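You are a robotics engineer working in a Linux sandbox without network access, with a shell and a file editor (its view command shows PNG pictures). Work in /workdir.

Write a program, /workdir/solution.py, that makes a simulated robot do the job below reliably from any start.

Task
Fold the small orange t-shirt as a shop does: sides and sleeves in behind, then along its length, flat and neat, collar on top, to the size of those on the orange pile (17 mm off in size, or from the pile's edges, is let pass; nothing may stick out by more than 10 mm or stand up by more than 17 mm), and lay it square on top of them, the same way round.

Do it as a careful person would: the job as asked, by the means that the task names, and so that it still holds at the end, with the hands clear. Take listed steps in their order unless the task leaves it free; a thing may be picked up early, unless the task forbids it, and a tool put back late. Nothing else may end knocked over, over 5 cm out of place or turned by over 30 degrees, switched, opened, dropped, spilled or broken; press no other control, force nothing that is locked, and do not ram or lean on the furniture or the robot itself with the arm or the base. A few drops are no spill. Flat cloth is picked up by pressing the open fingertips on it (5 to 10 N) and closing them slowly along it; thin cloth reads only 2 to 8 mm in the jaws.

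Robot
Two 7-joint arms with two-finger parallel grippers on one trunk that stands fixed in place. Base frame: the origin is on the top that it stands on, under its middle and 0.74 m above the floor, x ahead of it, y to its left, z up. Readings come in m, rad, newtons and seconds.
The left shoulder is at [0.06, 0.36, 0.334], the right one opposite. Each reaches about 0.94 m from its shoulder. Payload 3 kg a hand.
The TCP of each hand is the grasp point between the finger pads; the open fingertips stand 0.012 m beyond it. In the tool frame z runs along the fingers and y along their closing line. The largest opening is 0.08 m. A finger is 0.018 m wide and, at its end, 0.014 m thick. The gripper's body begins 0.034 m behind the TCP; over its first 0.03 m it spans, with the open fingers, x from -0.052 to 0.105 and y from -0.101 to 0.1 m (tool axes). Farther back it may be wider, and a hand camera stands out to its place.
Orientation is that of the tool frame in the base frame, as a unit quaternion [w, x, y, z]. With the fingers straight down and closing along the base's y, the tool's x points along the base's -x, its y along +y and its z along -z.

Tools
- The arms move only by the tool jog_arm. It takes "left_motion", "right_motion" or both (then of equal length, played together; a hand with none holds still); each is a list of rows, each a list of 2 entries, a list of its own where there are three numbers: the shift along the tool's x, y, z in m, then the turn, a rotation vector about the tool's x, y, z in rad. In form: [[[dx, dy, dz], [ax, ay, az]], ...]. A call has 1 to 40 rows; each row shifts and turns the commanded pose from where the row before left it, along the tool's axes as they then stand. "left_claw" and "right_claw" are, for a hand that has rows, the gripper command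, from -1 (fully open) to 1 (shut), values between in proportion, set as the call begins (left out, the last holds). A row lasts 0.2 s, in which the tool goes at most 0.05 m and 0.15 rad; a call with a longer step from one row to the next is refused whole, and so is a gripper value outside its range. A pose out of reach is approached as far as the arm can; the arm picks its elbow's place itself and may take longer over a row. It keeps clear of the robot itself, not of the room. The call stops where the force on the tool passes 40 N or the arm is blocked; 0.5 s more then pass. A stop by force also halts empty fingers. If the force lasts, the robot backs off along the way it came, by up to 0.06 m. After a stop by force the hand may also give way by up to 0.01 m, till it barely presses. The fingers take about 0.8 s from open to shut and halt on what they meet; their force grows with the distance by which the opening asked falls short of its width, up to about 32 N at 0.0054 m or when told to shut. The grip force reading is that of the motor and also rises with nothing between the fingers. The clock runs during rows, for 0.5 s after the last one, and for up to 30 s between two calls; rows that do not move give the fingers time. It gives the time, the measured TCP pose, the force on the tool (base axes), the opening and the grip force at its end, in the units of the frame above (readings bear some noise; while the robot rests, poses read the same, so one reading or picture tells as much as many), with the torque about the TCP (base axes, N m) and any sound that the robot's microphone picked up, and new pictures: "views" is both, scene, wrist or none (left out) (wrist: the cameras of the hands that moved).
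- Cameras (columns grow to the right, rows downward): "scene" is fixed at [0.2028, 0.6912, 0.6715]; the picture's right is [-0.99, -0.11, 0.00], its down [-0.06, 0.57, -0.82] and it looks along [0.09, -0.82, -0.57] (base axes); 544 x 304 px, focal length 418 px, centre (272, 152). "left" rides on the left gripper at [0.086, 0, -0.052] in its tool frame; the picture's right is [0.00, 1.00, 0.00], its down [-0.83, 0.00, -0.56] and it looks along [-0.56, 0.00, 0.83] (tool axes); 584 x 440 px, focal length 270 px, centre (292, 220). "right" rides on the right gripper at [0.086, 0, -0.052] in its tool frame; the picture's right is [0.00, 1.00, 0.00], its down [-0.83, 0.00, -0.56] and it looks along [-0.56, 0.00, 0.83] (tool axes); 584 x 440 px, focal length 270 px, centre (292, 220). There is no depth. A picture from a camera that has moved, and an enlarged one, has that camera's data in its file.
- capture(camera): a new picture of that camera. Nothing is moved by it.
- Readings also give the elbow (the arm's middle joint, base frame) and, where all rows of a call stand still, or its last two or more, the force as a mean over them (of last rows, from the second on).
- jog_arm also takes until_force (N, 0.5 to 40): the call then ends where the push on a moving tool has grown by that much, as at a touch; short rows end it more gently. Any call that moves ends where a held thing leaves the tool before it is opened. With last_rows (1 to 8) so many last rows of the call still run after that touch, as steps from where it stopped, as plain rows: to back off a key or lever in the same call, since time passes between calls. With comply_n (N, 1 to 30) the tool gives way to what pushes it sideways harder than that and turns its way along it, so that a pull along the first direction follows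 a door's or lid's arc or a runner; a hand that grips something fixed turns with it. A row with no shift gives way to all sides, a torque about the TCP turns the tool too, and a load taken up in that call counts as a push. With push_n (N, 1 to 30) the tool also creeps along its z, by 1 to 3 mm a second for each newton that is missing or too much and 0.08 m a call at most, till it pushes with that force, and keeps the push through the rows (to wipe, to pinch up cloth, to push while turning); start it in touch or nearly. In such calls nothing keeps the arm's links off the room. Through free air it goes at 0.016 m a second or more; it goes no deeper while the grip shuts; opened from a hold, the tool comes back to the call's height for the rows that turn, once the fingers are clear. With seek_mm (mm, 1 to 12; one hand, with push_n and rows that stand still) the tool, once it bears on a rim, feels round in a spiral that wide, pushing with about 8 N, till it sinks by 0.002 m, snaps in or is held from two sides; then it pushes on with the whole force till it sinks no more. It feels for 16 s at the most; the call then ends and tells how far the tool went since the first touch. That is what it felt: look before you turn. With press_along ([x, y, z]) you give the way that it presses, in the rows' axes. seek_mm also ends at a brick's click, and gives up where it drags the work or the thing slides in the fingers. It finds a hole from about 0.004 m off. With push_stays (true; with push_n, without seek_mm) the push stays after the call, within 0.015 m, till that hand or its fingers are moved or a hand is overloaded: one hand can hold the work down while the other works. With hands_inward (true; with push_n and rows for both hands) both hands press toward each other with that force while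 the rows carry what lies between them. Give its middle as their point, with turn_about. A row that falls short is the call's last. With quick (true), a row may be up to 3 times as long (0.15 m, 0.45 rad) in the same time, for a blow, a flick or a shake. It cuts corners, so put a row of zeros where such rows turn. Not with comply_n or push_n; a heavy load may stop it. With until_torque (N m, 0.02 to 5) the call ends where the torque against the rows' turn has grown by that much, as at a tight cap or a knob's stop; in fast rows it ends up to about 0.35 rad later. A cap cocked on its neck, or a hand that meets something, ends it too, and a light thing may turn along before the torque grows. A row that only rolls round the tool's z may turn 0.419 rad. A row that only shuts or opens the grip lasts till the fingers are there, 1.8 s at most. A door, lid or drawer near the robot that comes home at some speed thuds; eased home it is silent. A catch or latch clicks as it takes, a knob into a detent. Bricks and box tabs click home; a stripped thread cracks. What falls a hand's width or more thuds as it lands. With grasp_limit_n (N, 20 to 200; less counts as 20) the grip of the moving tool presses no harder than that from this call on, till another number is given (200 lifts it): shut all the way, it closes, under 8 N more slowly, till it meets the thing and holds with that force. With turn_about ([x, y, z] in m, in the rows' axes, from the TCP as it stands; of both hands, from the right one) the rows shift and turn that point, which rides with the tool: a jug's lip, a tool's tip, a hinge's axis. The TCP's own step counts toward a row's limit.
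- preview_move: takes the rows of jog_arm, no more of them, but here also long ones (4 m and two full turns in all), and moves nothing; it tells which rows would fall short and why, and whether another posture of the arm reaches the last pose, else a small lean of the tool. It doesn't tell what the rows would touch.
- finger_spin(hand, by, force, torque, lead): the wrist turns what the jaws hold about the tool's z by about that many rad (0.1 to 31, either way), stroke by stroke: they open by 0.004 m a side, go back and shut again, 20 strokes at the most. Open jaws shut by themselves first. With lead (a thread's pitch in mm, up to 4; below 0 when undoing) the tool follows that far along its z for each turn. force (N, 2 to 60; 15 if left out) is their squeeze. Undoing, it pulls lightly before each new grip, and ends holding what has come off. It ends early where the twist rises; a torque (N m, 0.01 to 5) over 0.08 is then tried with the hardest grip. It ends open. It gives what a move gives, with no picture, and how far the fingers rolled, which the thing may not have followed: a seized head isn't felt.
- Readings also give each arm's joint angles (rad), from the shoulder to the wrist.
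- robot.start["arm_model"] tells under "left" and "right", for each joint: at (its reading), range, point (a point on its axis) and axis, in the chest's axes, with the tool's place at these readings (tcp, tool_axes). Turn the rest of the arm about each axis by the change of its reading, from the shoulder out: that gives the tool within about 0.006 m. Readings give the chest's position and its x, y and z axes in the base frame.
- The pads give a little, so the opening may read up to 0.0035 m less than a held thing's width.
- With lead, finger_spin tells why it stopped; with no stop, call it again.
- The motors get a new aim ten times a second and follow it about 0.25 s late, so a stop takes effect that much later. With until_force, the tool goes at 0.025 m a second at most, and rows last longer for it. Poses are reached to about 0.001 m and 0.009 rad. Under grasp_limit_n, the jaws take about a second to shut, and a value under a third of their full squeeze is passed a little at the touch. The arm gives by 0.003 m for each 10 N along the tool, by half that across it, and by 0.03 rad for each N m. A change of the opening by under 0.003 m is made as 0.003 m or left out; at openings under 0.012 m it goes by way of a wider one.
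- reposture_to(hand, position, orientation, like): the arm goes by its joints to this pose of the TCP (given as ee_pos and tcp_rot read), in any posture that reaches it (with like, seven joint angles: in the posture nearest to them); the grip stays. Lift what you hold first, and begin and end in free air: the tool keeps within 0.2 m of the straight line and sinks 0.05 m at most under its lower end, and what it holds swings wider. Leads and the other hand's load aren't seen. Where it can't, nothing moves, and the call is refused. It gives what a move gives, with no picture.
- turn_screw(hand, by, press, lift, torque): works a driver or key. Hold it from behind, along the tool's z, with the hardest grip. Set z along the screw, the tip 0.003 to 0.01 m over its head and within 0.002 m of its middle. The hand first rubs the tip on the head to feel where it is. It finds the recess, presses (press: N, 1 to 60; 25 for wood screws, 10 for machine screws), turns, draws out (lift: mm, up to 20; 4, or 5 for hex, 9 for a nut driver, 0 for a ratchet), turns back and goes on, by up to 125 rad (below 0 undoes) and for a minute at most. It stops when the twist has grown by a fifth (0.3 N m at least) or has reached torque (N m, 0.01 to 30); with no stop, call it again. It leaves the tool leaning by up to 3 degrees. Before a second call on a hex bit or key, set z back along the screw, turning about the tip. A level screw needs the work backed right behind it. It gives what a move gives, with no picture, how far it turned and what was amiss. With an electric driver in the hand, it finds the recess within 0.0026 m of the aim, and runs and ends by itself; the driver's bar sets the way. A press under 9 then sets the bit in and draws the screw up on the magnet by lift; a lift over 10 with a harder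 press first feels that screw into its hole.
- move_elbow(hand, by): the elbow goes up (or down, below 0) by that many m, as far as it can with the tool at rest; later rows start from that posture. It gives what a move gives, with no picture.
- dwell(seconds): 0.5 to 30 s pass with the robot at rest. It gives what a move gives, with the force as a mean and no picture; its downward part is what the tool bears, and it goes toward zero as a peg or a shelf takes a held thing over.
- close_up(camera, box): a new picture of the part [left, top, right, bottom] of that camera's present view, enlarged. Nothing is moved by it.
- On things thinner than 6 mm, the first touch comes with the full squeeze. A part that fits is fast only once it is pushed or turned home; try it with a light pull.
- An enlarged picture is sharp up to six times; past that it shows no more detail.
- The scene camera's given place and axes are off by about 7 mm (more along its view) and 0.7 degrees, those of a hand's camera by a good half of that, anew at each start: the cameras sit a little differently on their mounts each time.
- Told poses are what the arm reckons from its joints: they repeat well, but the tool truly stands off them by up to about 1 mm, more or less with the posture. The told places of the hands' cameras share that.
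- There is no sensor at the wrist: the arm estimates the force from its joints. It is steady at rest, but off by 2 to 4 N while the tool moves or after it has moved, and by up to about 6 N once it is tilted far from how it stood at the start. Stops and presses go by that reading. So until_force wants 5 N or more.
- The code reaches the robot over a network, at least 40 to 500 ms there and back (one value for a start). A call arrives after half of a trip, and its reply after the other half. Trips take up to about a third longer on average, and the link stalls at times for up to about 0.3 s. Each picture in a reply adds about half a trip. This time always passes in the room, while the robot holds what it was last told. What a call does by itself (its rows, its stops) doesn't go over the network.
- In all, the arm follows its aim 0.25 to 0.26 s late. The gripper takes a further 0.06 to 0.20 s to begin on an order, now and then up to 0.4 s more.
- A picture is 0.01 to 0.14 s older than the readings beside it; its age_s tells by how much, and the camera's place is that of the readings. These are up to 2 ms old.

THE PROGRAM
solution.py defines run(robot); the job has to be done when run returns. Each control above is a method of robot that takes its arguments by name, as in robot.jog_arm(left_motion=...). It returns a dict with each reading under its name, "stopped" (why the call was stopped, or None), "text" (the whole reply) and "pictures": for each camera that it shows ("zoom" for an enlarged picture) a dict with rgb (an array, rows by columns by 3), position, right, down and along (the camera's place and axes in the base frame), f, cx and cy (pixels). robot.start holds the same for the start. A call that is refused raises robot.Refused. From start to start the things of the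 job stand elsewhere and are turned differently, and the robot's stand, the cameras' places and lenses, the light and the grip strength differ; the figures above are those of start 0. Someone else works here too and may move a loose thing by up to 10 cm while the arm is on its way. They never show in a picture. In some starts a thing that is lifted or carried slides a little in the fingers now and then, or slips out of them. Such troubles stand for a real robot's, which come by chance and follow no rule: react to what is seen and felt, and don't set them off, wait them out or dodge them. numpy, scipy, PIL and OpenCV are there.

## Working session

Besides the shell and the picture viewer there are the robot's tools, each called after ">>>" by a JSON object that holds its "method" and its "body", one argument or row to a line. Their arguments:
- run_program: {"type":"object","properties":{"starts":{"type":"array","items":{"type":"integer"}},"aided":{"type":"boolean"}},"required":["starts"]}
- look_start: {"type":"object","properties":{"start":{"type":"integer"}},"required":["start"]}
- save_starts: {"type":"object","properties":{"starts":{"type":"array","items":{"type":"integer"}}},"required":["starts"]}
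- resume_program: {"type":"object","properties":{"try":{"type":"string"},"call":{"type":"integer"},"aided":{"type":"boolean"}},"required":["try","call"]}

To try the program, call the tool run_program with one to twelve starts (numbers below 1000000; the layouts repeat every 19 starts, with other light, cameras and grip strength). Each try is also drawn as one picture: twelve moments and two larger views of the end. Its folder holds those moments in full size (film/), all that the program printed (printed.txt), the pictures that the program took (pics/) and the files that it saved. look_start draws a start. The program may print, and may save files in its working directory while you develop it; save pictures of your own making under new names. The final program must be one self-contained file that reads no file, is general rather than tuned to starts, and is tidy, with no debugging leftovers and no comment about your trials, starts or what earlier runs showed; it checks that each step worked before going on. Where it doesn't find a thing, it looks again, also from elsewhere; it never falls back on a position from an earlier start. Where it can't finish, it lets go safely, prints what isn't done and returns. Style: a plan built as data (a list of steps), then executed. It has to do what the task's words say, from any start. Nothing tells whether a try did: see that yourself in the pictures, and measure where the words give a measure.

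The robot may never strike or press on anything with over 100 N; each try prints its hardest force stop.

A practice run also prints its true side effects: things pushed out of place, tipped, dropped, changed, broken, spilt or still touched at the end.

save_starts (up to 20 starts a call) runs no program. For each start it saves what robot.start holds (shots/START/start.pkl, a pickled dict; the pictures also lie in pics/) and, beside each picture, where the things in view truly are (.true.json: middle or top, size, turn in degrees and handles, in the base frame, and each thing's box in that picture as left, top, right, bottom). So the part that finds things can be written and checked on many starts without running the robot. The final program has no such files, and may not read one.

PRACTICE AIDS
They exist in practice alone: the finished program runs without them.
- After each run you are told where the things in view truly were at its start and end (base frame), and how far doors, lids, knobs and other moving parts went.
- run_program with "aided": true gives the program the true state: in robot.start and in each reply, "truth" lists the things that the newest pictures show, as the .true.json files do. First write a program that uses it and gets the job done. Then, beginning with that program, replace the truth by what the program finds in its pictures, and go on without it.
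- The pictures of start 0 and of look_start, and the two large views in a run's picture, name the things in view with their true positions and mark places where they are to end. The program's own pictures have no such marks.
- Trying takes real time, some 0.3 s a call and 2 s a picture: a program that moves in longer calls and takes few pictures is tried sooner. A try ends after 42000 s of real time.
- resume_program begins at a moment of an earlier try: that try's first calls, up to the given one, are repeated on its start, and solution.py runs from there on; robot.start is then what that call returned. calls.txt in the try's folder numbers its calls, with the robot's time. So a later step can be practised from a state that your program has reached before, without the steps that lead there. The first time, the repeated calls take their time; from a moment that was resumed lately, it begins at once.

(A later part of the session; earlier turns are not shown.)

```bash
cd /workdir && sed -n 1,420p src/c_job.py
```

```text
# ---------------------------------------------------------------- the job

LENGTH = 0.425               # the flat shirt, from hem to collar
HALF_BODY = 0.155            # ... from its middle to a side seam
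HALF_SPAN = 0.25             # ... and to the tip of a sleeve
SLEEVE_ALONG = 0.315         # from the hem to the tip of a sleeve
HEM_GRIP, SLEEVE_GRIP = 0.018, 0.315  # from the hem to the hands that hold one side
SHOULDER_IN = 0.184          # from the tip of a sleeve to where the side fold meets the shoulder
HEM_IN = 0.066               # from a corner of the hem to where it meets the hem
BITE = 0.027                 # of cloth from an edge that a pinch takes in
FOLD_ROUND = 0.009           # by which a side fold bulges beyond its line
HALF_GRIP = 0.072            # from the folded shirt's middle to each of the hands that hold one end
PILE_X = (0.55, 0.59)        # where both hands reach the pile
SPREAD = 0.011               # by which the folded shirt widens while it hangs
BOARD_HALF = 0.115           # of the board under the pile, across

PARKED = {LEFT: (point(0.62, 0.08, 0.32), facing(-30)),
          RIGHT: (point(0.03, -0.60, 0.30), facing(-20))}

Step = namedtuple("Step", "name action again_from")


class Job:
    """What is known of the table, and where the work is to be done on it."""

    def __init__(self, robot):
        self.rig = Rig(robot, table_angle=45.0)
        self.table_edge = None       # y of the open edge
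        self.clear_to = None         # x up to which the table is needed
        self.site = None             # hem's middle of the flat shirt, toward the collar
        self.strip_site = None       # the same once both sides are folded
        self.pile = None
        self.pushed = 0.0            # how far the board is from its own place
        self.flat = None             # the shirt as last seen flat
        self.packet = None           # fold's middle of the folded shirt, toward the collar

    def choose_sites(self, table_end):
        """Work as near the open edge as may be, where both arms have room, and leave room for the pile."""
        edge, self.clear_to = max(self.table_edge, -0.39), min(0.58, table_end - 0.18)
        sleeve = Frame(point(self.clear_to - 0.405, edge + 0.022), 171)
        self.site = Frame(sleeve.at(-SLEEVE_ALONG, HALF_SPAN), sleeve.angle)
        self.strip_site = Frame(point(self.clear_to - 0.11, edge + 0.10), 180)

    @property
    def half_strip(self):
        """From the shirt's middle to where its sides are folded."""
        return (self.pile.width - SPREAD) / 2

    def park(self, *hands):
        for hand in hands:
            if np.linalg.norm(self.rig.position(hand) - PARKED[hand][0]) > 0.01:
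                self.rig.travel(hand, *PARKED[hand])

    def on_table(self, place, margin=0.04):
        return point(place[0], max(place[1], self.table_edge + margin), place[2])

    def see_shirt(self, hand, centre, half, height, yaw, slant=0.0, z=0.006):
        """Look for the shirt at a place; where it isn't seen, once more from higher up."""
        try:
            return find_shirt(self.rig.look(hand, centre, half, height, yaw, slant), self.pile, centre, z)
        except Setback:
            return find_shirt(self.rig.look(hand, centre, 0.45, 0.5, yaw, slant), self.pile, centre, z)

    def see_pile(self):
        """Find the pile anew from straight above it, widening the view if it has gone."""
        for half, height in ((0.2, 0.34), (0.4, 0.5), (0.2, 0.34)):
            frame = self.pile.frame
            found = find_pile(self.rig.look(LEFT, frame.origin, half, height, frame.angle - 90), frame.angle)
            if found is not None:
                self.pile = found
                if span(found.frame.origin - frame.origin) < 0.04:
                    return found
        raise Setback("the pile is not in view")


def survey(job):
    """Find the mat, the table's edge and the pile, and choose where to fold."""
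    rig = job.rig
    rig.shift({hand: [0 * UP] for hand in HANDS}, opening=0.08)
    job.park(RIGHT)
    for centre in (point(0.40, -0.18), point(0.55, -0.12), point(0.45, -0.28)):
        picture = rig.look(LEFT, centre, 0.6, 0.55, -90)
        job.pile = find_pile(picture)
        if job.pile is not None:
            break
    else:
        raise Setback("the pile is not in view")
    angle, job.table_edge, table_end = find_mat(picture)
    if abs(angle) > 2:
        rig.axes = turn(UP, angle) @ rig.axes
        raise Setback("the table stands turned")
    job.choose_sites(table_end)
    job.park(LEFT)


def find_heap(job):
    return job.see_shirt(RIGHT, point(0.24, -0.2), 0.45, 0.52, 0)


def bring_into_reach(job):
    """If the shirt lies at the robot's foot, press on it and slide it out onto the mat."""
    rig, goal = job.rig, point(0.215, -0.16)
    middle = find_heap(job).middle
    if middle[0] < goal[0] - 0.03:
        lead = 0.03 * heading(bearing(goal - middle))
        rig.travel(RIGHT, level(middle + lead, 0.16), facing(bearing(lead)))
        rig.move({RIGHT: [(level(middle + lead, 0.07), None)]}, step=0.02)
        rig.press([RIGHT], 4)
        rig.move({RIGHT: [(level(goal + lead, rig.position(RIGHT)[2]), None)]}, step=0.015, push_n=4)
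        rig.shift({RIGHT: [0.12 * UP]})


def can_pinch(job, points):
    """Which of these places the right hand gets to, clear of the edge, the robot and the pile."""
    def beyond(place, distance):
        return np.linalg.norm(points[..., :2] - place[:2], axis=-1) > distance

    return ((points[..., 1] > job.table_edge + 0.012) & beyond(point(0, 0), 0.17)
            & beyond(job.rig.shoulder(RIGHT), 0.295) & beyond(job.pile.frame.origin, 0.19))


def pick_up(job):
    """Lift the shirt by the tip of a sleeve; if none shows, by the end that was last drawn out."""
    rig = job.rig
    shirt = find_heap(job)
    size = np.abs(shirt.points - shirt.middle[:2]).max()
    shirt = job.see_shirt(RIGHT, shirt.middle, 1.2 * size + 0.07, min(0.2 + 1.2 * size, 0.52), 0, z=0.003)
    allowed = can_pinch(job, shirt.points)
    if not allowed.any():
        raise Setback("the shirt lies out of reach")
    tips = [cuff for cuff in shirt.cuffs() if can_pinch(job, cuff[0])] + [shirt.tip(heading(20), allowed)]
    tip, way = tips[0]
    rig.pinch_corner(RIGHT, tip, way, 0)
    rig.move({RIGHT: [(level(tip, 0.1), None), (level(shirt.middle, 0.35), None),
                      (point(0.12, -0.24, 0.6), facing(-50))]})


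def push_board(job, distance):
    """Slide the board with the pile away from the robot, or toward it, by its edge."""
    rig, start = job.rig, job.pile.frame
    way = np.sign(distance) * start.across
    hand = leaning(facing(start.angle + 90), -way, 8)
    begin = start.origin - (BOARD_HALF + 0.04) * way + 0.0155 * UP
    end = begin + (0.031 + abs(distance)) * way
    rig.travel(LEFT, begin + 0.14 * UP, hand)
    rig.move({LEFT: [(begin + 0.06 * UP, hand)]})
    if rig.move({LEFT: [(begin, None)]}, step=0.005, until_force=12):
        rig.shift({LEFT: [0.12 * UP]})
        raise Setback("the fingers met something beside the board")
    rig.move({LEFT: [(end, None)]}, step=0.012)
    rig.shift({LEFT: [-0.02 * way, -0.03 * way + 0.15 * UP]})
    job.pile = job.pile._replace(frame=Frame(start.origin + abs(distance) * way, start.angle))
    job.pushed += (job.see_pile().frame.origin - start.origin) @ start.across


def room_lacking(job):
    """How far the board must slide for the hands to clear the pile at the hem."""
    frame = job.pile.frame
    nearest = min(frame.at(end * job.pile.length / 2, -job.pile.width / 2)[0] for end in (-1, 1))
    return (job.clear_to - nearest) / frame.across[0]


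def make_room(job):
    if room_lacking(job) > 0:
        job.see_pile()
        if room_lacking(job) > 0.005:
            push_board(job, room_lacking(job) + 0.005)
        if room_lacking(job) > 0.015:
            raise Setback("the pile is still in the way")
    job.park(LEFT)


def draw_out(job):
    """Lower the hanging shirt on a shallow path, so that its lowest corner trails behind."""
    start, end = point(0.51, -0.1, 0.56), job.on_table(point(0.1, -0.35, 0.19))
    job.rig.move({RIGHT: [(start + 0.04 * UP, facing(-50)), (start, facing(-50))]}, rest=3)
    job.rig.move({RIGHT: [(level(start + part * (end - start), start[2] + part ** 1.4 * (end - start)[2]), facing(-50))
                          for part in (0.25, 0.5, 0.75, 1.0)]}, step=0.04)


def take_tip(job, hand, guess, toward, yaw, check):
    """Pinch the outermost point of the cloth toward a bearing, looking anew after a miss."""
    for tries_left in (2, 1, 0):
        shirt = job.see_shirt(hand, guess, 0.2, 0.3, yaw, slant=18)
        tip, way = shirt.tip(heading(toward))
        if tip[1] < job.table_edge + 0.012:
            raise Setback("the corner hangs over the table's edge")
        check(tip)
        way = heading(toward + np.clip(wrap(bearing(way) - toward), -35, 35))
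        try:
            return job.rig.pinch_corner(hand, tip, way, yaw)
        except Setback:
            if not tries_left:
                raise
            job.rig.shift({hand: [0.1 * UP]})
            job.rig.shift({hand: [0.02 * UP]}, opening=0.08)
            guess = tip


def take_hem_corner(job):
    def far_enough(tip):
        if span(tip - job.rig.position(RIGHT)) < 0.25:
            raise Setback("the right hand does not hold a corner")

    take_tip(job, LEFT, point(0.4, -0.17), 31, -59, far_enough)


def lay_doubled(job):
    """Stretch the diagonal and lay the shirt down doubled, with a free sleeve trailing."""
    rig, line, way = job.rig, heading(-82), heading(8)
    gap = min(np.linalg.norm(rig.position(LEFT) - rig.position(RIGHT)), 0.37)
    start, turned = point(0.21, -0.05, 0.38), {LEFT: facing(-12), RIGHT: facing(8)}
    rig.follow([{LEFT: (place, facing(yaw)), RIGHT: (place + gap * heading(toward), facing(yaw + 15))}
                for place, yaw, toward in ((point(0.42, -0.08, 0.24), -50, -140), (point(0.36, -0.05, 0.36), -30, -115),
                                           (start, -10, -82))])
    rig.move({RIGHT: [(start + 0.45 * line, None)]}, step=0.005, until_force=6)
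    gap = span(rig.position(RIGHT) - rig.position(LEFT)) - 0.015
    path = [level(start + ahead * way, z) for ahead, z in ((0.0, 0.33), (0.06, 0.29), (0.17, 0.2))]
    rig.move({LEFT: [(place, turned[LEFT]) for place in path + [point(0.47, -0.06, 0.12)]],
              RIGHT: [(place + gap * line, turned[RIGHT]) for place in path]
              + [(point(0.46, -0.44, 0.12), turned[RIGHT])]}, step=0.035)
    rig.move({RIGHT: [(job.on_table(point(0.44, -0.42, 0.045)), None)]}, step=0.035)
    rig.release({RIGHT: 0.005 * line}, opening=0.04)


def take_other_sleeve(job):
    def sticks_out(tip):
        if (tip - level(job.rig.position(LEFT))) @ heading(151) < 0.075:
            raise Setback("the left hand does not hold the hem")

    take_tip(job, RIGHT, point(0.25, -0.16), 151, 40, sticks_out)


def lay_flat(job):
    """Hang the shirt by one side, lay it out and fold that side over in the same sweep."""
    rig, site = job.rig, job.site
    upright = facing(site.angle - 180)
    grips = {LEFT: (HEM_GRIP, HALF_BODY - BITE), RIGHT: (SLEEVE_GRIP, HALF_SPAN - BITE)}
    drop = HALF_SPAN - HALF_BODY
    # Turning the sleeve keeps the collar from curling under.
    twists = {LEFT: 0, RIGHT: 55}
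    # Way left to its place in the spread shirt, height, lean and part of the turn of the hand that has the sleeve.
    sweep = [(0.343, 0.515, 0, 1), (0.583, 0.505, 0, 1), (0.583, 0.465, 0, 1), (0.458, 0.425, 0, 1),
             (0.253, 0.31, 10, 1), (0.115, 0.215, 24, 0.4)]
    stations = [{hand: (site.at(grips[hand][0], grips[hand][1] - short + lower * min(short / 0.25, 1), z - lower),
                        leaning(facing(site.angle - 180 + part * twists[hand]), -site.across, lean * (hand == RIGHT)))
                 for hand, lower in ((LEFT, drop), (RIGHT, 0.0))} for short, z, lean, part in sweep]
    # Place across the shirt, height and lean of the left hand and of the right while they fold.
    hem_end, sleeve_end = (2 * job.half_strip - 2 * FOLD_ROUND - grips[hand][1] for hand in HANDS)
    fold = [((0.095, 0.085, 0), (0.137, 0.175, 28)), ((0.10, 0.05, 0), (0.115, 0.135, 26)),
            ((0.08, 0.045, 3), (0.035, 0.11, 18)), ((hem_end + 0.01, 0.033, 6), (sleeve_end + 0.03, 0.065, 15)),
            ((hem_end, 0.024, 8), (sleeve_end, 0.028, 15))]
    stations += [{hand: (site.at(grips[hand][0], across, z), leaning(upright, -site.across, lean))
                  for hand, (across, z, lean) in zip(HANDS, row)} for row in fold]
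    rise = {hand: (level(0.7 * rig.position(hand) + 0.3 * stations[0][hand][0], 0.18), None) for hand in HANDS}
    rig.follow([rise] + stations[:2], rest=1)
    rig.follow(stations[2:], step=0.032)
    rig.release({hand: -0.02 * site.across for hand in HANDS})


Flat = namedtuple("Flat", "frame hem_corner sleeve_tip fault")


def read_flat(job, shirt):
    """Measure the shirt that lies with one side folded; `fault` tells what is wrong with it."""
    site = job.site
    hem, _ = shirt.ends(site, 0.05)
    fold = shirt.edge(site, 1, hem + 0.04, hem + 0.32)
    frame = Frame(site.at(hem, fold.offset + fold.slope * hem - job.half_strip),
                  site.angle - np.degrees(np.arctan(fold.slope)))
    hem, top = shirt.ends(frame, 0.06)
    frame = Frame(frame.at(hem, 0), frame.angle)
    seam = shirt.edge(frame, -1, 0.05, 0.18)
    corner = np.array(frame.local(shirt.tip(heading(frame.angle + 135))[0]))
    sleeve = np.array(frame.local(shirt.tip(heading(frame.angle + 70))[0]))
    along, across = frame.local(shirt.view.points)
    chest = (along > 0.13) & (along < 0.31) & (np.abs(across + 0.01) < 0.06)
    faults = {
        "it lies face up": (~shirt.view.orange[chest]).mean() > 0.03,
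        "its length is off": abs(top - hem - LENGTH) > 0.025,
        "the fold is crooked": fold.wobble > 0.012 or abs(seam.slope) > 0.1,
        "the fold is off its line": abs(seam.offset + 0.12 * seam.slope + HALF_BODY) > 0.022,
        "the hem's corner is tucked in": span(corner - (0.0, seam.offset)) > 0.028,
        "the sleeve is not spread": span(sleeve - (SLEEVE_ALONG, seam.offset + 0.3 * seam.slope - 0.1)) > 0.04}
    return Flat(frame, corner, sleeve, ", ".join(fault for fault, found in faults.items() if found))


def see_flat(job):
    job.park(RIGHT)
    shirt = job.see_shirt(LEFT, job.site.at(0.2, -0.06), 0.3, 0.48, -90)
    job.flat = read_flat(job, shirt)
    hem, sleeve = job.flat.frame.at(*job.flat.hem_corner), job.flat.frame.at(*job.flat.sleeve_tip)
    if not 0.22 < span(sleeve - hem) < 0.39 or min(hem[1], sleeve[1]) < job.table_edge - 0.025:
        raise Setback("the shirt has not opened out")
    return shirt, hem, sleeve


def pinch_side(job, hem, other, other_yaw):
    """Pinch the free side, with the left hand at the hem and with the right at another place."""
    grips = {LEFT: (job.on_table(hem, 0.008), facing(job.flat.frame.angle - 180)),
             RIGHT: (job.on_table(other, 0.008), facing(other_yaw))}
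    job.rig.approach({hand: (place + 0.12 * UP, rotation) for hand, (place, rotation) in grips.items()})
    job.rig.pinch(grips)


def take_fold_line(job):
    """Pinch up a ridge at both ends of the line where the free side is to be folded."""
    shirt, corner, sleeve = see_flat(job)
    frame = job.flat.frame
    hem, shoulder = shirt.round_from(corner, HEM_IN)[0], shirt.round_from(sleeve, -SHOULDER_IN)[0]
    pinch_side(job, hem + 0.014 * frame.along, shoulder - 0.014 * frame.along, frame.angle)


def lay_folded(job):
    """Hang the shirt taut by that line and lay it on its other face, with the side on top."""
    rig, site, edge = job.rig, job.site, job.half_strip

    def station(short, z, lean=0, gap=0.378):
        """By the way that is left to the fold's place, the height, and the right hand's lean."""
        return {LEFT: (site.at(0.014, edge - short, z), leaning(facing(site.angle - 180), -site.across, lean / 3)),
                RIGHT: (site.at(0.014 + gap, edge - short, z), leaning(facing(site.angle), -site.across, lean))}

    lift = [(0.2, 0.12, 0, 0.36), (0.2, 0.3), (0.3, 0.41), (0.47, 0.41)]
    sweep = [(0.47, 0.39), (0.41, 0.35), (0.28, 0.26, 8), (0.15, 0.16, 18), (0.06, 0.085, 22),
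             (0.012, 0.045, 22), (0.004, 0.032, 22), (0.012, 0.022, 22, 0.374)]
    rig.follow([station(*row) for row in lift], step=0.04, rest=4)
    rig.follow([station(*row) for row in sweep], step=0.03)
    rig.release({LEFT: -0.012 * site.along, RIGHT: 0.012 * site.along})


def check_flat(job):
    see_flat(job)
    if job.flat.fault:
        print("Laying the shirt anew:", job.flat.fault)
        return take_fold_line
    return None


def take_free_side(job):
    frame, corner, tip = job.flat[:3]
    pinch_side(job, frame.at(*corner + (HEM_GRIP, 0.007)), frame.at(*tip + (-0.006, 0.008)), frame.angle - 180)


def fold_second_side(job):
    """Draw the shirt to the table's edge by the held side, then fold that side over."""
    rig, site = job.rig, job.strip_site
    upright, paths = facing(site.angle - 180), {}
    for hand, along, lean, height, tuck in ((LEFT, HEM_GRIP, 15, 0.028, 0.0), (RIGHT, SLEEVE_GRIP, 30, 0.042, 0.006)):
        across = job.flat.frame.local(rig.position(hand))[1]
        line = job.half_strip - FOLD_ROUND - tuck
        radius = -across - (BITE - 0.007) - line
        paths[hand] = [(level(rig.position(hand), 0.025), None), (site.at(along, -line - radius, 0.025), upright)]
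        for part in np.linspace(0, 1, 7)[1:]:
            z = 0.02 + 0.8 * radius * np.sin(np.pi * part) + (height - 0.02) * part
            paths[hand].append((site.at(along, -line - radius * np.cos(np.pi * part), z),
                                leaning(upright, site.across, lean * part)))
    rig.move(paths, step=0.028)
    rig.release({hand: 0.022 * site.across for hand in HANDS})


def read_strip(shirt, guess, length):
    """Frame (at the end nearer the pile), length and width of the shirt with both sides in."""
    begin, _ = shirt.ends(guess, 0.04)
    left, right = (shirt.edge(guess, side, begin + 0.03, begin + length - 0.05) for side in (-1, 1))
    slope, offset = (left.slope + right.slope) / 2, (left.offset + right.offset) / 2
    frame = Frame(guess.at(begin, offset + slope * begin), guess.angle - np.degrees(np.arctan(slope)))
    begin, end = shirt.ends(frame, 0.06)
    width = right.offset - left.offset + (right.slope - left.slope) * length / 2
    return Frame(frame.at(begin, 0), frame.angle), end - begin, width


def fold_hem_up(job):
    """With both hands, fold the hem over toward the collar to the length of the pile."""
    rig = job.rig
    job.park(RIGHT)
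    shirt = job.see_shirt(LEFT, job.strip_site.at(0.2, 0), 0.26, 0.42, -90, z=0.01)
    frame, length, width = read_strip(shirt, job.strip_site, LENGTH)
    if abs(width - 2 * job.half_strip) > 0.02:
        raise Setback(f"the sides are folded to a width of {width:.3f} m")
    rig.approach(abreast(frame, 0.012, 0.13, 0.11, -6))
    rig.pinch(abreast(frame, 0.012, 0.002, HALF_GRIP, -6), opening=0.048)
    drawn, end = Frame(frame.at(-0.08, 0), frame.angle), length - 0.06
    rig.follow([abreast(frame, 0.012, 0.032, HALF_GRIP), abreast(drawn, 0.012, 0.032, HALF_GRIP)]
               + [abreast(drawn, end / 2 * (1 - np.cos(np.pi * part)), 0.028 + 0.12 * np.sin(np.pi * part) + 0.014 * part,
                          HALF_GRIP) for part in np.linspace(0, 1, 9)[1:]], step=0.032)
    rig.release({hand: 0.035 * frame.along for hand in HANDS})
    rig.shift({RIGHT: [-0.1 * frame.across]})
    job.packet = Frame(drawn.at(length / 2, 0), frame.angle)
    job.park(RIGHT)


def see_packet(job, yaw):
    """Frame (at its fold) of the folded shirt on the mat."""
    shirt = job.see_shirt(LEFT, job.packet.at(0.11, 0), 0.19, 0.32, yaw, z=0.015)
    frame, length, width = read_strip(shirt, job.packet, job.pile.length)
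    if abs(length - LENGTH / 2) > 0.025 or abs(width - job.pile.width) > 0.025:
        raise Setback(f"the folded shirt measures {length:.3f} by {width:.3f} m")
    return frame


def turn_packet(job):
    """Press the spread fingers on the folded shirt and turn it, so that its fold points as the pile's collars do."""
    rig, frame, half = job.rig, see_packet(job, -90), 0.071
    start, goal = Frame(frame.at(0.098, 0), frame.angle - 90), Frame(point(0.275, -0.22), 186)
    rig.approach(abreast(start, 0, 0.115, 0.11))
    rig.follow([abreast(start, 0, z, half) for z in (0.075, 0.037)], step=0.02)
    rig.press(HANDS, 6)
    heights = {hand: rig.position(hand)[2] for hand in HANDS}
    stations = [abreast(start.toward(goal, part), 0, 0, half) for part in np.linspace(0, 1, 13)[1:]]
    rig.follow([{hand: (level(place, heights[hand]), rotation) for hand, (place, rotation) in poses.items()}
                for poses in stations], step=0.015, push_n=6)
    rig.shift({LEFT: [0.04 * UP, 0.1 * UP], RIGHT: [0.04 * UP, 0.1 * UP - 0.07 * goal.across]})
    job.packet = Frame(goal.turned(90).at(-0.098, 0), 270)
    job.park(RIGHT)


def fetch_board(job):
    """Bring the pile to where both hands reach it, as near its own place as may be."""
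```

```bash
cd /workdir && sed -n 421,900p src/c_job.py
```

```text
    for _ in range(3):
        frame = job.see_pile().frame
        goal = np.clip(frame.origin[0] - job.pushed * frame.across[0], *PILE_X)
        if abs(frame.origin[0] - goal) < 0.02:
            return
        push_board(job, (goal - frame.origin[0]) / frame.across[0])
    raise Setback("the pile did not come within reach")


def take_fold(job):
    """Pinch the fold near both its ends."""
    rig, frame = job.rig, see_packet(job, 0).turned(180)
    rig.approach(abreast(frame, -0.003, 0.14, HALF_GRIP + 0.03, 7))
    rig.pinch(abreast(frame, -0.003, 0.006, HALF_GRIP, 7), opening=0.04)
    job.packet = frame.turned(180)


def lay_on_pile(job):
    """Hang the shirt by its fold and sweep it onto the pile, collar first, so that it turns face up."""
    rig, frame, pile = job.rig, job.packet.turned(180), job.pile.frame
    end = 0.037 - job.pile.length / 2
    lift = [(0.025, 0.07), (0.06, 0.14), (0.11, 0.21), (0.13, 0.26)]
    sweep = [(0.225, 0.27), (0.18, 0.245), (0.116, 0.205), (0.06, 0.155), (0.021, 0.115), (0.0, 0.09)]
    rig.follow([abreast(frame, -back, z, HALF_GRIP) for back, z in lift]
               + [abreast(Frame(frame.at(-0.1, 0.07), frame.angle), 0, 0.3, HALF_GRIP, lean=4),
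                  abreast(pile, end + sweep[0][0], 0.305, HALF_GRIP, lean=11)], step=0.035, rest=4)
    rig.follow([abreast(pile, end + ahead, z, HALF_GRIP, lean=11) for ahead, z in sweep], step=0.02)
    rig.release({hand: -0.03 * pile.along for hand in HANDS}, opening=0.034)
    rig.shift({RIGHT: [point(-0.15, -0.1)]})
    job.park(RIGHT)


def check_pile(job):
    """Compare the edges of the shirt with those of the pile under it."""
    pile = job.pile
    picture = job.rig.look(LEFT, pile.frame.origin, 0.2, 0.34, pile.frame.angle - 90)
    read_laid(find_shirt(picture, None, pile.frame.origin, LAID_RIM), pile)


def read_laid(shirt, pile):
    along, across = pile.frame.local(shirt.points)
    return np.array([-along.min(), along.max(), -across.min(), across.max()]) - np.repeat(pile[1:3], 2) / 2


def return_board(job):
    for _ in range(3):
        if abs(job.pushed) < 0.025:
            break
        job.see_pile()
        push_board(job, -job.pushed)
    if abs(job.pushed) > 0.04:
        raise Setback("the board is not back in its place")
    job.park(LEFT)


PLAN = [
    Step("find the mat and the pile", survey, survey),
    Step("bring the shirt within reach", bring_into_reach, bring_into_reach),
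    Step("pick it up by a sleeve", pick_up, bring_into_reach),
    Step("slide the pile out of the way", make_room, pick_up),
    Step("draw the shirt out", draw_out, pick_up),
    Step("take the corner of its hem", take_hem_corner, pick_up),
    Step("lay it down doubled", lay_doubled, pick_up),
    Step("take the other sleeve", take_other_sleeve, pick_up),
    Step("lay it flat and fold one side in", lay_flat, pick_up),
    Step("take it along the line of the first fold", take_fold_line, pick_up),
    Step("lay it face down with that side folded in", lay_folded, pick_up),
    Step("check that it lies flat", check_flat, pick_up),
    Step("take the other side", take_free_side, pick_up),
    Step("fold the other side in", fold_second_side, pick_up),
    Step("fold it along its length", fold_hem_up, pick_up),
    Step("turn the folded shirt", turn_packet, pick_up),
    Step("bring the pile within reach", fetch_board, fetch_board),
    Step("take the folded shirt by its fold", take_fold, pick_up),
    Step("lay it on the pile", lay_on_pile, pick_up),
    Step("check that it lies square", check_pile, pick_up),
    Step("slide the pile back", return_board, return_board),
]
MOST_REPEATS = 8


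def let_go(job):
    """Put down whatever is held in the middle of the table and take the hands away."""
    rig = job.rig
    spots = {LEFT: point(0.42, -0.1, 0.05), RIGHT: point(0.13, -0.26, 0.05)}
    for _ in range(3):
        try:
            free = [hand for hand in HANDS if hand not in rig.holding]
            for hand in free:
                rig.shift({hand: [0 * UP]}, opening=max(rig.now[hand + "_grip_width"], 0.02))
                rig.shift({hand: [max(0.2 - rig.position(hand)[2], 0) * UP]})
                rig.shift({hand: [0 * UP]}, opening=0.08)
            job.park(*free)
            if rig.holding:
                rig.move({hand: [(level(spots[hand], max(rig.position(hand)[2], 0.2)), None), (spots[hand], None)]
                          for hand in rig.holding})
                rig.release({hand: 0 * UP for hand in rig.holding}, opening=0.05)
            return job.park(*HANDS)
        except Setback as setback:
            print("While letting go:", setback)


def run(robot):
    job = Job(robot)
    actions = [step.action for step in PLAN]
    index, repeats = 0, 0
    while index < len(PLAN):
        step = PLAN[index]
        try:
            back_to = step.action(job)
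        except Setback as setback:
            print(f"Could not {step.name}: {setback}.")
            let_go(job)
            back_to = step.again_from
        repeats += back_to is not None
        if repeats > MOST_REPEATS:
            let_go(job)
            print("Not done:", "; ".join(left.name for left in PLAN[index:]))
            return
        index = index + 1 if back_to is None else actions.index(back_to)
    print("The shirt is folded and lies on the pile.")
```

```bash
cd /workdir && cat src/z_hook.py src/t_batch.py src/t_late.py dev/res.py dev/lg.sh dev/e16.py dev/v2.py dev/tp.py; ls; ls tries 2>/dev/null | tail -30; nproc; free -g
```

```text
# ================================================================ DEVELOPMENT HOOK
import pickle, time, traceback, builtins
np.set_printoptions(precision=3, suppress=True, linewidth=200)
DBG = dict(n=0, calls=0, step='', t0=time.time())
def log(*a):
    with open('log.txt', 'a') as f: builtins.print(*a, file=f)
def print(*a): log('PRINT', *a)
def _truth(rig):
    t = rig.now.get('truth') or []
    return t['things'] if isinstance(t, dict) else t
def _shirt(rig):
    for x in _truth(rig):
        if x['name'].startswith('small'):
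            return 'open %.2f top %.3f corners %s' % (x['lies_open'], x['top_z'], str(np.array(x['own_corners'] + [x['neck']]) @ rig.axes).replace('\n', ''))
_call = Rig.call
def call(self, tool, **a):
    r = _call(self, tool, **a); DBG['calls'] += 1
    with open('poses.txt', 'a') as f: builtins.print(DBG['calls'], DBG['step'], tool, *[x for h in HANDS for x in (h[0].upper(), self.position(h), np.array(self.now[h + '_joint angles']).round(2), 'w', self.now[h + '_grip_width'], 'F', np.array(self.now[h + '_wrist_force']))], file=f)
    notes = [l for l in r['text'].split('\n') if 'out of reach' in l or 'stopped' in l]
    if notes: log('   note', DBG['calls'], tool, notes)
    if tool == 'jog_arm' and ('push_n' in a and any(k.endswith('claw') for k in a) or 'until_force' in a):
        log('   touch', DBG['calls'], *[(h[0], self.position(h), self.now[h + '_grip_width'], self.now[h + '_wrist_force']) for h in HANDS if h + '_motion' in a], 'gap %.3f' % span(self.position(LEFT) - self.position(RIGHT)))
    if tool == 'close_up':
        DBG['n'] += 1; name = '%02d_%s' % (DBG['n'], DBG['step'])
        pickle.dump(dict(pic=r['pictures']['zoom'], truth=r.get('truth'), axes=self.axes, hands={h: self.position(h) for h in HANDS}), open(name + '.pkl', 'wb'))
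        log('   pic', name, _shirt(self))
    return r
Rig.call = call
_stand = Rig.stand_on
def stand_on(self, grips, opening):
    _stand(self, grips, opening); log('   pinch', {h[0]: (p, round(wrap(yaw_of(R))), 'z%.4f' % self.position(h)[2]) for h, (p, R) in grips.items()})
Rig.stand_on = stand_on
_read_flat = read_flat
def read_flat(job, shirt):
    f = _read_flat(job, shirt); log('   flat', f.frame.origin, round(f.frame.angle, 1), f.hem_corner, f.sleeve_tip, f.fault); return f
_read_strip = read_strip
def read_strip(*a):
    f = _read_strip(*a); log('   strip', f[0].origin, round(f[0].angle, 1), np.array(f[1:])); return f
_read_laid = read_laid
def read_laid(shirt, pile):
    f = _read_laid(shirt, pile); log('   laid', f, 'pile', pile.frame.origin, round(pile.frame.angle), np.array(pile[1:3])); return f
def snap(job, name, cam='scene', box=None):
    DBG['n'] += 1; rig = job.rig
    r = _call(rig, 'capture', camera=cam) if box is None else _call(rig, 'close_up', camera=cam, box=box); DBG['calls'] += 1
    pickle.dump(dict(pic=next(iter(r['pictures'].values())), truth=r.get('truth'), axes=rig.axes), open('%02d_%s.pkl' % (DBG['n'], name), 'wb')); log('   snap', name, _shirt(rig))
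def side_view(job):
    R = facing(20, 35); cam = level(job.pile.frame.origin, 0.16) - 0.27 * heading(20)
    try: job.park(LEFT); job.rig.travel(RIGHT, cam - R @ Rig.CAMERA, R); snap(job, 'side', RIGHT, [120, 90, 464, 350]); job.park(RIGHT)
    except Setback as e: log('   side view failed', e)
def _state(job):
    def enc(v):
        if isinstance(v, Picture): return None
        if isinstance(v, Frame): return ('Frame', v.origin.tolist(), v.angle)
        if isinstance(v, tuple) and hasattr(v, '_fields'): return (type(v).__name__,) + tuple(enc(x) for x in v)
        return v.tolist() if isinstance(v, (np.ndarray, np.generic)) else v
    return {**{k: enc(v) for k, v in vars(job).items() if k != 'rig'}, 'holding': sorted(job.rig.holding)}
def _wrap(fn):
    def go(job):
        DBG['step'] = fn.__name__; rig = job.rig
        if RESUME and not DBG.get('resumed'):
            if fn.__name__ != RESUME[1]: return None
            DBG['resumed'] = True; DBG['calls'] = RESUME[0]
            def dec(v):
                if isinstance(v, tuple) and v[0] == 'Frame': return Frame(v[1], v[2])
                if isinstance(v, tuple): return globals()[v[0]](*(list(map(dec, v[1:])) + [None])[:len(globals()[v[0]]._fields)])
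                return np.array(v) if isinstance(v, list) else v
            st = dict(RESUME[2]); rig.holding = set(st.pop('holding'))
            for k, v in st.items(): setattr(job, k, dec(v))
        log('STEP', fn.__name__, 'call', DBG['calls'], 't=%.0f' % rig.now['time_s'], 'real %.0f' % (time.time() - DBG['t0']), *[(h[0], rig.now[h + '_grip_width']) for h in sorted(rig.holding)])
        with open('states.txt', 'a') as f: builtins.print(DBG['calls'], fn.__name__, _state(job), file=f)
        if fn.__name__ in STOP_AT or time.time() - DBG['t0'] > REAL_LIMIT: raise StopIteration
        if fn.__name__ == 'return_board' and job.packet is not None: side_view(job)
        return fn(job)
    go.__name__ = fn.__name__
    return go
STOP_AT, REAL_LIMIT, RESUME = (), 1e9, None
_W = {s.action: _wrap(s.action) for s in PLAN}
for _f, _g in _W.items(): globals()[_f.__name__] = _g
PLAN = [Step(s.name, _W[s.action], _W[s.again_from]) for s in PLAN]
_run = run
def run(robot):
    if RESUME: robot.start['arm_model'] = AM
    try: _run(robot)
    except StopIteration: log('STOPPED')
    except Exception: log(traceback.format_exc()); raise
    log('END real %.0f' % (time.time() - DBG['t0']))

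REAL_LIMIT = 3000
_let_go = let_go
def let_go(job):
    if DBG['step'] in ('fold_second_side', 'fold_hem_up', 'turn_packet', 'fetch_board', 'take_fold', 'lay_on_pile', 'check_pile', 'return_board'):
        snap(job, 'fail'); raise StopIteration
    _let_go(job)

def both(job, name):
    for h in HANDS: snap(job, name + h[0], h, [112, 150, 472, 420])
    log('   widths', [job.rig.now[h + '_grip_width'] for h in HANDS], job.rig.position(LEFT), job.rig.position(RIGHT))
def let_go(job):
    snap(job, 'fail'); raise StopIteration
class J: pass
WATCH = ('lay_on_pile', 'take_fold')
_shift, _grip = Rig.shift, Rig.grip
def release(rig, ways, opening=0.026):
    J.rig = rig; see = (lambda n: both(J, n)) if DBG['step'] in WATCH else (lambda n: None)
    see('held'); rig.holding -= set(ways)
    rig.shift({hand: [0 * UP] for hand in ways}, opening=opening, rest=1)
    rig.shift({hand: [way] for hand, way in ways.items()}, step=0.03); see('slipped')
    rig.shift({hand: [0.06 * UP] for hand in ways}, step=0.03)
    rig.shift({hand: [0.07 * UP] for hand in ways}, opening=0.08)
Rig.release = release
def grip(rig, *a, **k):
    _grip(rig, *a, **k); J.rig = rig
    if DBG['step'] in WATCH: both(J, 'pinched')
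Rig.grip = grip
"usage: res.py run_dir call [stop_step ...]  -> dev build that resumes at that call"
import sys,os,subprocess
d,call=sys.argv[1],sys.argv[2]
line=[l for l in open(f'/workdir/runs/{d}/states.txt') if l.split()[0]==call.split(':')[0] and (':' not in call or l.split()[1]==call.split(':')[1])][-1]
n,step,state=line.strip().split(' ',2)
state=state.replace('np.float64','float').replace('np.float32','float')
open('/tmp/res_tail.py','w').write('\n'+open('/workdir/dev/am.py').read()+f'\nRESUME=({n},{step!r},{state})\nSTOP_AT={tuple(sys.argv[3:])!r}\n')
subprocess.run(['/workdir/src/mk.sh','z_hook.py',*os.environ.get('X','').split(),'/tmp/res_tail.py']); print(n,step)
#!/bin/bash
for d in "$@"; do echo "#### $d"; sed -e 's/array//g; s/corners.*//; s/  */ /g; s/\[ /[/g; s/ \]/]/g; s/ real [0-9]*//' /workdir/runs/$d/log.txt | grep -v "^ pinch\|^ touch" | cut -c1-230; done
import glob,pickle,numpy as np,sys
sys.path.insert(0,'/workdir/dev'); from v2 import shirt
G={}; exec(open('/workdir/src/a_core.py').read()+open('/workdir/src/b_vision.py').read(),G)
N=['hemA','hemB','cufA','cufB','neck']
for f in sorted(sum([glob.glob(f'/workdir/runs/{p}*/*.pkl') for p in sys.argv[1:]],[])):
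    if not any(k in f for k in('take_hem_corner','take_other_sleeve')): continue
    d=pickle.load(open(f,'rb')); C=shirt(d)@d['axes']
    if not len(C) or 'hands' not in d: continue
    P=G['Picture'](d['pic'],d['axes'])
    h='right' if 'hem_corner' in f else 'left'
    dist=np.linalg.norm(C-d['hands'][h],axis=1); k=dist.argmin()
    try:
        s=G['find_shirt'](P,None,G['point'](0.35,-0.2)); tip=s.tip(G['heading'](31 if h=='right' else 151))[0]
        dt=np.linalg.norm(C[:,:2]-tip[:2],axis=1)
        extra='tip %s %s %.3f span %.3f'%(tip[:2].round(2),N[dt.argmin()],dt.min(),G['span'](tip-d['hands'][h]))
        extra+=' cuffs '+' '.join('%s@%d(%.3f)'%(t[:2].round(2),G['bearing'](w),np.linalg.norm(C[2:4,:2]-t[:2],axis=1).min()) for t,w in s.cuffs())
    except Exception as e: extra=str(e)
    print(f[14:-4].replace('start','s').replace('take_',''),h[0],N[k],'%.3f'%dist[k],extra)
"v2.py cols px [o cx cy half z] files : raw pictures, or ortho views in the table frame (x up, y left)"
import sys,pickle,numpy as np,cv2; sys.path.insert(0,'/workdir/dev')
from vw import mont
def proj(p,P):
    d=np.asarray(P,float)-np.array(p['position']); z=np.maximum(d@np.array(p['along']),1e-3)
    return np.stack([p['cx']+p['f']*(d@np.array(p['right']))/z,p['cy']+p['f']*(d@np.array(p['down']))/z],-1)
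COL=[(0,255,0),(0,255,0),(0,255,255),(0,255,255),(255,0,255)]
def shirt(d):
    t=d.get('truth') or []
    t=t['things'] if isinstance(t,dict) else t
    t=[x for x in t if x['name'].startswith('small')]
    return np.array(t[0]['own_corners']+[t[0]['neck']]) if t else np.zeros((0,3))
def label(o,f): cv2.putText(o,f.split('runs/')[-1][:-4].replace('start','s'),(3,o.shape[0]-6),0,0.5,(255,255,0),1); return o
def raw(f):
    d=pickle.load(open(f,'rb')); p=d['pic']; o=p['rgb'].copy()
    for k,uv in enumerate(proj(p,shirt(d))): cv2.circle(o,tuple(int(x) for x in np.clip(uv,-99,999)),4,COL[k],1)
    return label(o,f)
def orth(f,cx,cy,half,z,px):
    d=pickle.load(open(f,'rb')); p=d['pic']; res=2*half/px; x1,y1=cx+half,cy+half
    X,Y=np.meshgrid(x1-res*np.arange(px),y1-res*np.arange(px),indexing='ij')
    uv=(proj(p,np.stack([X,Y,np.full_like(X,z)],-1)@d['axes'].T)-0.5).astype(np.float32)
    o=cv2.remap(p['rgb'],uv[...,0],uv[...,1],cv2.INTER_LINEAR); g=o.copy()
    st=0.05 if half<0.22 else 0.1
    for x in np.arange(-0.8,1,st):
        r=int(round((x1-x)/res)); cv2.line(g,(0,r),(2000,r),(0,255,0),1); r=int(round((y1-x)/res)); cv2.line(g,(r,0),(r,2000),(0,255,0),1)
    o=cv2.addWeighted(o,0.85,g,0.15,0)
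    for x in np.arange(-0.8,1,0.1):
        cv2.putText(o,'%.1f'%x,(0,int((x1-x)/res)),0,0.35,(0,255,255)); cv2.putText(o,'%.1f'%x,(int((y1-x)/res),10),0,0.35,(0,255,255))
    for k,q in enumerate(shirt(d)@d['axes']): cv2.circle(o,(int((y1-q[1])/res),int((x1-q[0])/res)),4,COL[k],1)
    return label(o,f)
if __name__=='__main__':
    a=sys.argv; cols,px=int(a[1]),int(a[2])
    ims=[orth(f,*map(float,a[4:8]),px) for f in a[8:]] if a[3]=='o' else [raw(f) for f in a[3:]]
    mont(ims,cols,px)
"tp.py file.pkl... : ortho views in the pile's true frame with its outline (and the 17 mm band); collar to the right"
import sys,pickle,numpy as np,cv2; sys.path.insert(0,'/workdir/dev')
from v2 import proj,label,shirt
from vw import mont
def tp(f,px=700,half=0.17,z=0.066):
    d=pickle.load(open(f,'rb')); p=d['pic']; t=d['truth']; t=t['things'] if isinstance(t,dict) else t
    top=max([x for x in t if x['name'].startswith('folded')],key=lambda x:x['centre'][2])
    a=np.radians(top['yaw']+90); u=np.array([np.cos(a),np.sin(a),0]); v=np.array([-u[1],u[0],0]); c=np.array(top['centre'][:2]+[z])
    res=2*half/px; A,B=np.meshgrid(-half+res*np.arange(px),half-res*np.arange(px))
    uv=(proj(p,c+A[...,None]*u+B[...,None]*v)-0.5).astype(np.float32)
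    o=cv2.remap(p['rgb'],uv[...,0],uv[...,1],cv2.INTER_LINEAR)
    P=lambda a,b:(int((a+half)/res),int((half-b)/res))
    for m,col in((0,(0,255,0)),(0.01,(0,160,255)),(0.017,(255,0,255)),(-0.017,(255,0,255))): cv2.rectangle(o,P(-0.1145-m,-0.0945-m),P(0.1145+m,0.0945+m),col,1)
    s=[x for x in t if x['name'].startswith('small')]
    if s:
        for q in s[0]['corners']: cv2.drawMarker(o,P((q-c)@u,(q-c)@v),(255,255,255),0,10)
        for k,q in enumerate(shirt(d)): cv2.circle(o,P((q-c)@u,(q-c)@v),4,[(0,255,0),(0,255,0),(0,255,255),(0,255,255),(255,0,255)][k],1)
        cv2.putText(o,'top %.3f'%s[0]['top_z'],(5,20),0,0.6,(255,255,255),2)
    return label(o,f)
if __name__=='__main__':
    from v2 import raw
    cols,px=int(sys.argv[1]),int(sys.argv[2])
    mont([tp(f) if any(k in f for k in('last','square','check_pile','return')) else raw(f) for f in sys.argv[3:]],cols,px)
dev
mont.py
pics
runs
shots
solution.py
src
start0
tr.py
2
               total        used        free      shared  buff/cache   available
Mem:               3           0           3           0           0           3
Swap:              0           0           0
```

```bash
cd /workdir && ls runs; dev/lg.sh 031_start0 031_start3 2>/dev/null | head -150; ls runs | grep 031
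```

```text
002_start1
003_start4
004_start4
005_start0
005_start1
005_start10
005_start11
005_start12
005_start2
005_start3
005_start5
005_start6
005_start7
005_start8
005_start9
006_start7
007_start11
007_start2
007_start4
007_start5
007_start7
007_start9
008_start11
008_start2
008_start4
008_start5
008_start7
008_start9
009_start5
010_start13
010_start14
010_start15
010_start16
010_start17
010_start18
011_start5
012_start2
013_start5
014_start5
015_start5
016_start5
017_start0
017_start12
017_start13
017_start18
017_start6
017_start8
018_start12
018_start13
018_start18
019_start5
020_start5
021_start2
022_start0
022_start15
022_start18
022_start2
022_start3
022_start5
023_start0
024_start0
025_start0
026_start0
027_start0
028_start0
029_start0
030_start0
031_start0
031_start15
031_start18
031_start2
031_start3
031_start5
032_start13
032_start16
032_start2
032_start4
032_start5
032_start8
033_start0
034_start0
035_start0
036_start0
037_start11
037_start2
037_start5
037_start7
038_start0
039_start0
040_start0
041_start0
042_start0
043_start0
044_start0
#### 031_start0
STEP survey call 0 t=0
 pic 01_survey open 0.22 top 0.065 
STEP bring_into_reach call 5 t=7
 pic 02_bring_into_reach open 0.22 top 0.065 
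STEP pick_up call 12 t=18
 pic 03_pick_up open 0.22 top 0.063 
 pic 04_pick_up open 0.22 top 0.063 
PRINT Could not pick it up by a sleeve: no cloth in the right hand.
STEP bring_into_reach call 23 t=35
 pic 05_bring_into_reach open 0.23 top 0.058 
STEP pick_up call 30 t=46
 pic 06_pick_up open 0.23 top 0.058 
 pic 07_pick_up open 0.23 top 0.058 
STEP make_room call 39 t=61 ('r', 0.002)
 pic 08_make_room open 0.11 top 0.533 
 pic 09_make_room open 0.11 top 0.534 
STEP draw_out call 49 t=81 ('r', 0.002)
STEP take_hem_corner call 51 t=88 ('r', 0.002)
 pic 10_take_hem_corner open 0.17 top 0.186 
PRINT Could not take the corner of its hem: the right hand does not hold a corner.
STEP pick_up call 60 t=103
 pic 11_pick_up open 0.17 top 0.082 
 pic 12_pick_up open 0.17 top 0.082 
STEP make_room call 69 t=118 ('r', 0.0018)
STEP draw_out call 69 t=118 ('r', 0.0018)
STEP take_hem_corner call 71 t=124 ('r', 0.0018)
 pic 13_take_hem_corner open 0.34 top 0.183 
STEP lay_doubled call 77 t=132 ('l', 0.0032) ('r', 0.0018)
STEP take_other_sleeve call 84 t=148 ('l', 0.003)
 pic 14_take_other_sleeve open 0.44 top 0.121 
 note 87 jog_arm ['right hand out of reach, approached as far as the arm can: row 4 (row 4: the arm would meet the other arm; short by 0.023 m and 0.035 rad)']
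 note 89 jog_arm ['right hand out of reach, approached as far as the arm can: row 1 (row 1: the arm would meet the other arm; short by 0.011 m and 0.105 rad)']
 pic 15_take_other_sleeve open 0.44 top 0.121 
 note 91 jog_arm ['right hand out of reach, approached as far as the arm can: row 1 (row 1: the arm would meet the other arm; short by 0.028 m and 0.035 rad)']
 note 92 jog_arm ['right hand out of reach, approached as far as the arm can: row 1 (row 1: the arm would meet the other arm; short by 0.025 m and 0.0 rad)']
PRINT Could not take the other sleeve: the right hand did not get to its place.
STEP pick_up call 99 t=167
 pic 16_pick_up open 0.43 top 0.055 
 pic 17_pick_up open 0.43 top 0.055 
STEP make_room call 108 t=185 ('r', 0.0022)
STEP draw_out call 108 t=185 ('r', 0.0022)
STEP take_hem_corner call 110 t=191 ('r', 0.0022)
 pic 18_take_hem_corner open 0.21 top 0.189 
STEP lay_doubled call 116 t=199 ('l', 0.0035) ('r', 0.0022)
 note 118 jog_arm ["stopped in row 22 (right hand): the force on the tool changed by as much as was asked; the commanded pose now lies on the row's line, as far along as the tool got"]
STEP take_other_sleeve call 123 t=220 ('l', 0.0032)
 pic 19_take_other_sleeve open 0.33 top 0.124 
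PRINT Could not take the other sleeve: the left hand does not hold the hem.
STEP pick_up call 132 t=233
 pic 20_pick_up open 0.32 top 0.056 
 pic 21_pick_up open 0.32 top 0.056 
STEP make_room call 141 t=248 ('r', 0.0025)
STEP draw_out call 141 t=248 ('r', 0.0025)
STEP take_hem_corner call 143 t=254 ('r', 0.0025)
 pic 22_take_hem_corner open 0.28 top 0.199 
PRINT Could not take the corner of its hem: the right hand does not hold a corner.
STEP pick_up call 152 t=268
 pic 23_pick_up open 0.27 top 0.072 
 pic 24_pick_up open 0.27 top 0.072 
STEP make_room call 161 t=282 ('r', 0.003)
STEP draw_out call 161 t=282 ('r', 0.003)
STEP take_hem_corner call 163 t=289 ('r', 0.0027)
 pic 25_take_hem_corner open 0.30 top 0.192 
STEP lay_doubled call 169 t=296 ('l', 0.002) ('r', 0.003)
STEP take_other_sleeve call 176 t=314 ('l', 0.002)
 pic 26_take_other_sleeve open 0.38 top 0.110 
STEP lay_flat call 182 t=321 ('l', 0.002) ('r', 0.0025)
STEP take_free_side call 187 t=337
 pic 27_take_free_side open 0.70 top 0.041 
 flat [0.468 -0.142 0.] 175.1 [0.014 -0.122] [0.328 -0.249] the fold is crooked
PRINT Laying the shirt anew: the fold is crooked
STEP lay_flat call 196 t=351 ('l', 0.0025) ('r', 0.003)
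STEP take_free_side call 201 t=366
STOPPED
END
#### 031_start3
STEP survey call 0 t=0
 pic 01_survey open 0.21 top 0.065 
STEP bring_into_reach call 5 t=9
 pic 02_bring_into_reach open 0.21 top 0.065 
STEP pick_up call 7 t=12
 pic 03_pick_up open 0.21 top 0.065 
 pic 04_pick_up open 0.21 top 0.065 
STEP make_room call 16 t=28 ('r', 0.0018)
 pic 05_make_room open 0.14 top 0.527 
 pic 06_make_room open 0.14 top 0.527 
STEP draw_out call 26 t=54 ('r', 0.0018)
STEP take_hem_corner call 28 t=62 ('r', 0.0018)
 pic 07_take_hem_corner open 0.37 top 0.179 
STEP lay_doubled call 34 t=71 ('l', 0.0021) ('r', 0.0018)
STEP take_other_sleeve call 41 t=89 ('l', 0.0018)
 pic 08_take_other_sleeve open 0.45 top 0.112 
 note 44 jog_arm ['right hand out of reach, approached as far as the arm can: row 3 (row 3: the arm would meet the other arm; short by 0.014 m and 0.0 rad)']
 note 45 jog_arm ['right hand out of reach, approached as far as the arm can: row 2 (row 2: the arm would meet the other arm; short by 0.006 m and 0.0 rad)']
PRINT Could not take the other sleeve: the right hand did not get to its place.
STEP pick_up call 52 t=108
 pic 09_pick_up open 0.41 top 0.058 
 pic 10_pick_up open 0.41 top 0.058 
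STEP make_room call 61 t=126 ('r', 0.0024)
STEP draw_out call 61 t=126 ('r', 0.0024)
STEP take_hem_corner call 63 t=133 ('r', 0.0024)
 pic 11_take_hem_corner open 0.32 top 0.183 
STEP lay_doubled call 69 t=143 ('l', 0.0024) ('r', 0.0024)
STEP take_other_sleeve call 76 t=160 ('l', 0.0024)
 pic 12_take_other_sleeve open 0.54 top 0.116 
STEP lay_flat call 82 t=169 ('l', 0.0024) ('r', 0.0028)
STEP take_free_side call 87 t=192
 pic 13_take_free_side open 0.72 top 0.036 
 flat [0.49 -0.191 0.] 169.5 [0.013 -0.153] [0.33 -0.241] it lies face up, the fold is crooked
PRINT Laying the shirt anew: it lies face up, the fold is crooked
STEP lay_flat call 96 t=209 ('l', 0.0024) ('r', 0.0024)
STEP take_free_side call 101 t=230
 pic 14_take_free_side open 0.67 top 0.039 
 flat [0.483 -0.169 0.] 172.9 [0.028 -0.174] [0.32 -0.233] its length is off, the fold is crooked, the hem's corner is tucked in
PRINT Laying the shirt anew: its length is off, the fold is crooked, the hem's corner is tucked in
STEP lay_flat call 110 t=247 ('l', 0.0024) ('r', 0.0024)
STEP take_free_side call 115 t=269
 pic 15_take_free_side open 0.65 top 0.044 
 flat [0.487 -0.17 0.] 171.9 [0.019 -0.147] [0.29 -0.232] it lies face up, the fold is crooked
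PRINT Laying the shirt anew: it lies face up, the fold is crooked
STEP lay_flat call 124 t=285 ('l', 0.0024) ('r', 0.0021)
STEP take_free_side call 129 t=302
 pic 16_take_free_side open 0.68 top 0.038 
 flat [0.481 -0.165 0.] 174.6 [0.033 -0.159] [0.343 -0.204] the fold is crooked, the hem's corner is tucked in
PRINT Laying the shirt anew: the fold is crooked, the hem's corner is tucked in
STEP lay_flat call 138 t=321 ('l', 0.0024) ('r', 0.0024)
STEP take_free_side call 143 t=339
 pic 17_take_free_side open 0.64 top 0.042 
 flat [0.476 -0.163 0.] 171.8 [0.024 -0.162] [0.331 -0.202] it lies face up, its length is off, the fold is crooked, the sleeve is not spread
PRINT Laying the shirt anew: it lies face up, its length is off, the fold is crooked, the sleeve is not spread
STEP lay_flat call 152 t=356 ('l', 0.0024) ('r', 0.0024)
STEP take_free_side call 157 t=373
 pic 18_take_free_side open 0.67 top 0.042 
 flat [0.485 -0.168 0.] 172.5 [0.03 -0.154] [0.337 -0.22] the fold is crooked, the hem's corner is tucked in
PRINT Laying the shirt anew: the fold is crooked, the hem's corner is tucked in
STEP lay_flat call 166 t=391 ('l', 0.0032) ('r', 0.0032)
STEP take_free_side call 171 t=409
 pic 19_take_free_side open 0.62 top 0.041 
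 flat [0.475 -0.162 0.] 169.4 [0.013 -0.15] [0.319 -0.214] its length is off
PRINT Laying the shirt anew: its length is off
STEP lay_flat call 180 t=426 ('l', 0.0024) ('r', 0.0024)
STEP take_free_side call 185 t=443
STOPPED
END
031_start0
031_start15
031_start18
031_start2
031_start3
031_start5
```

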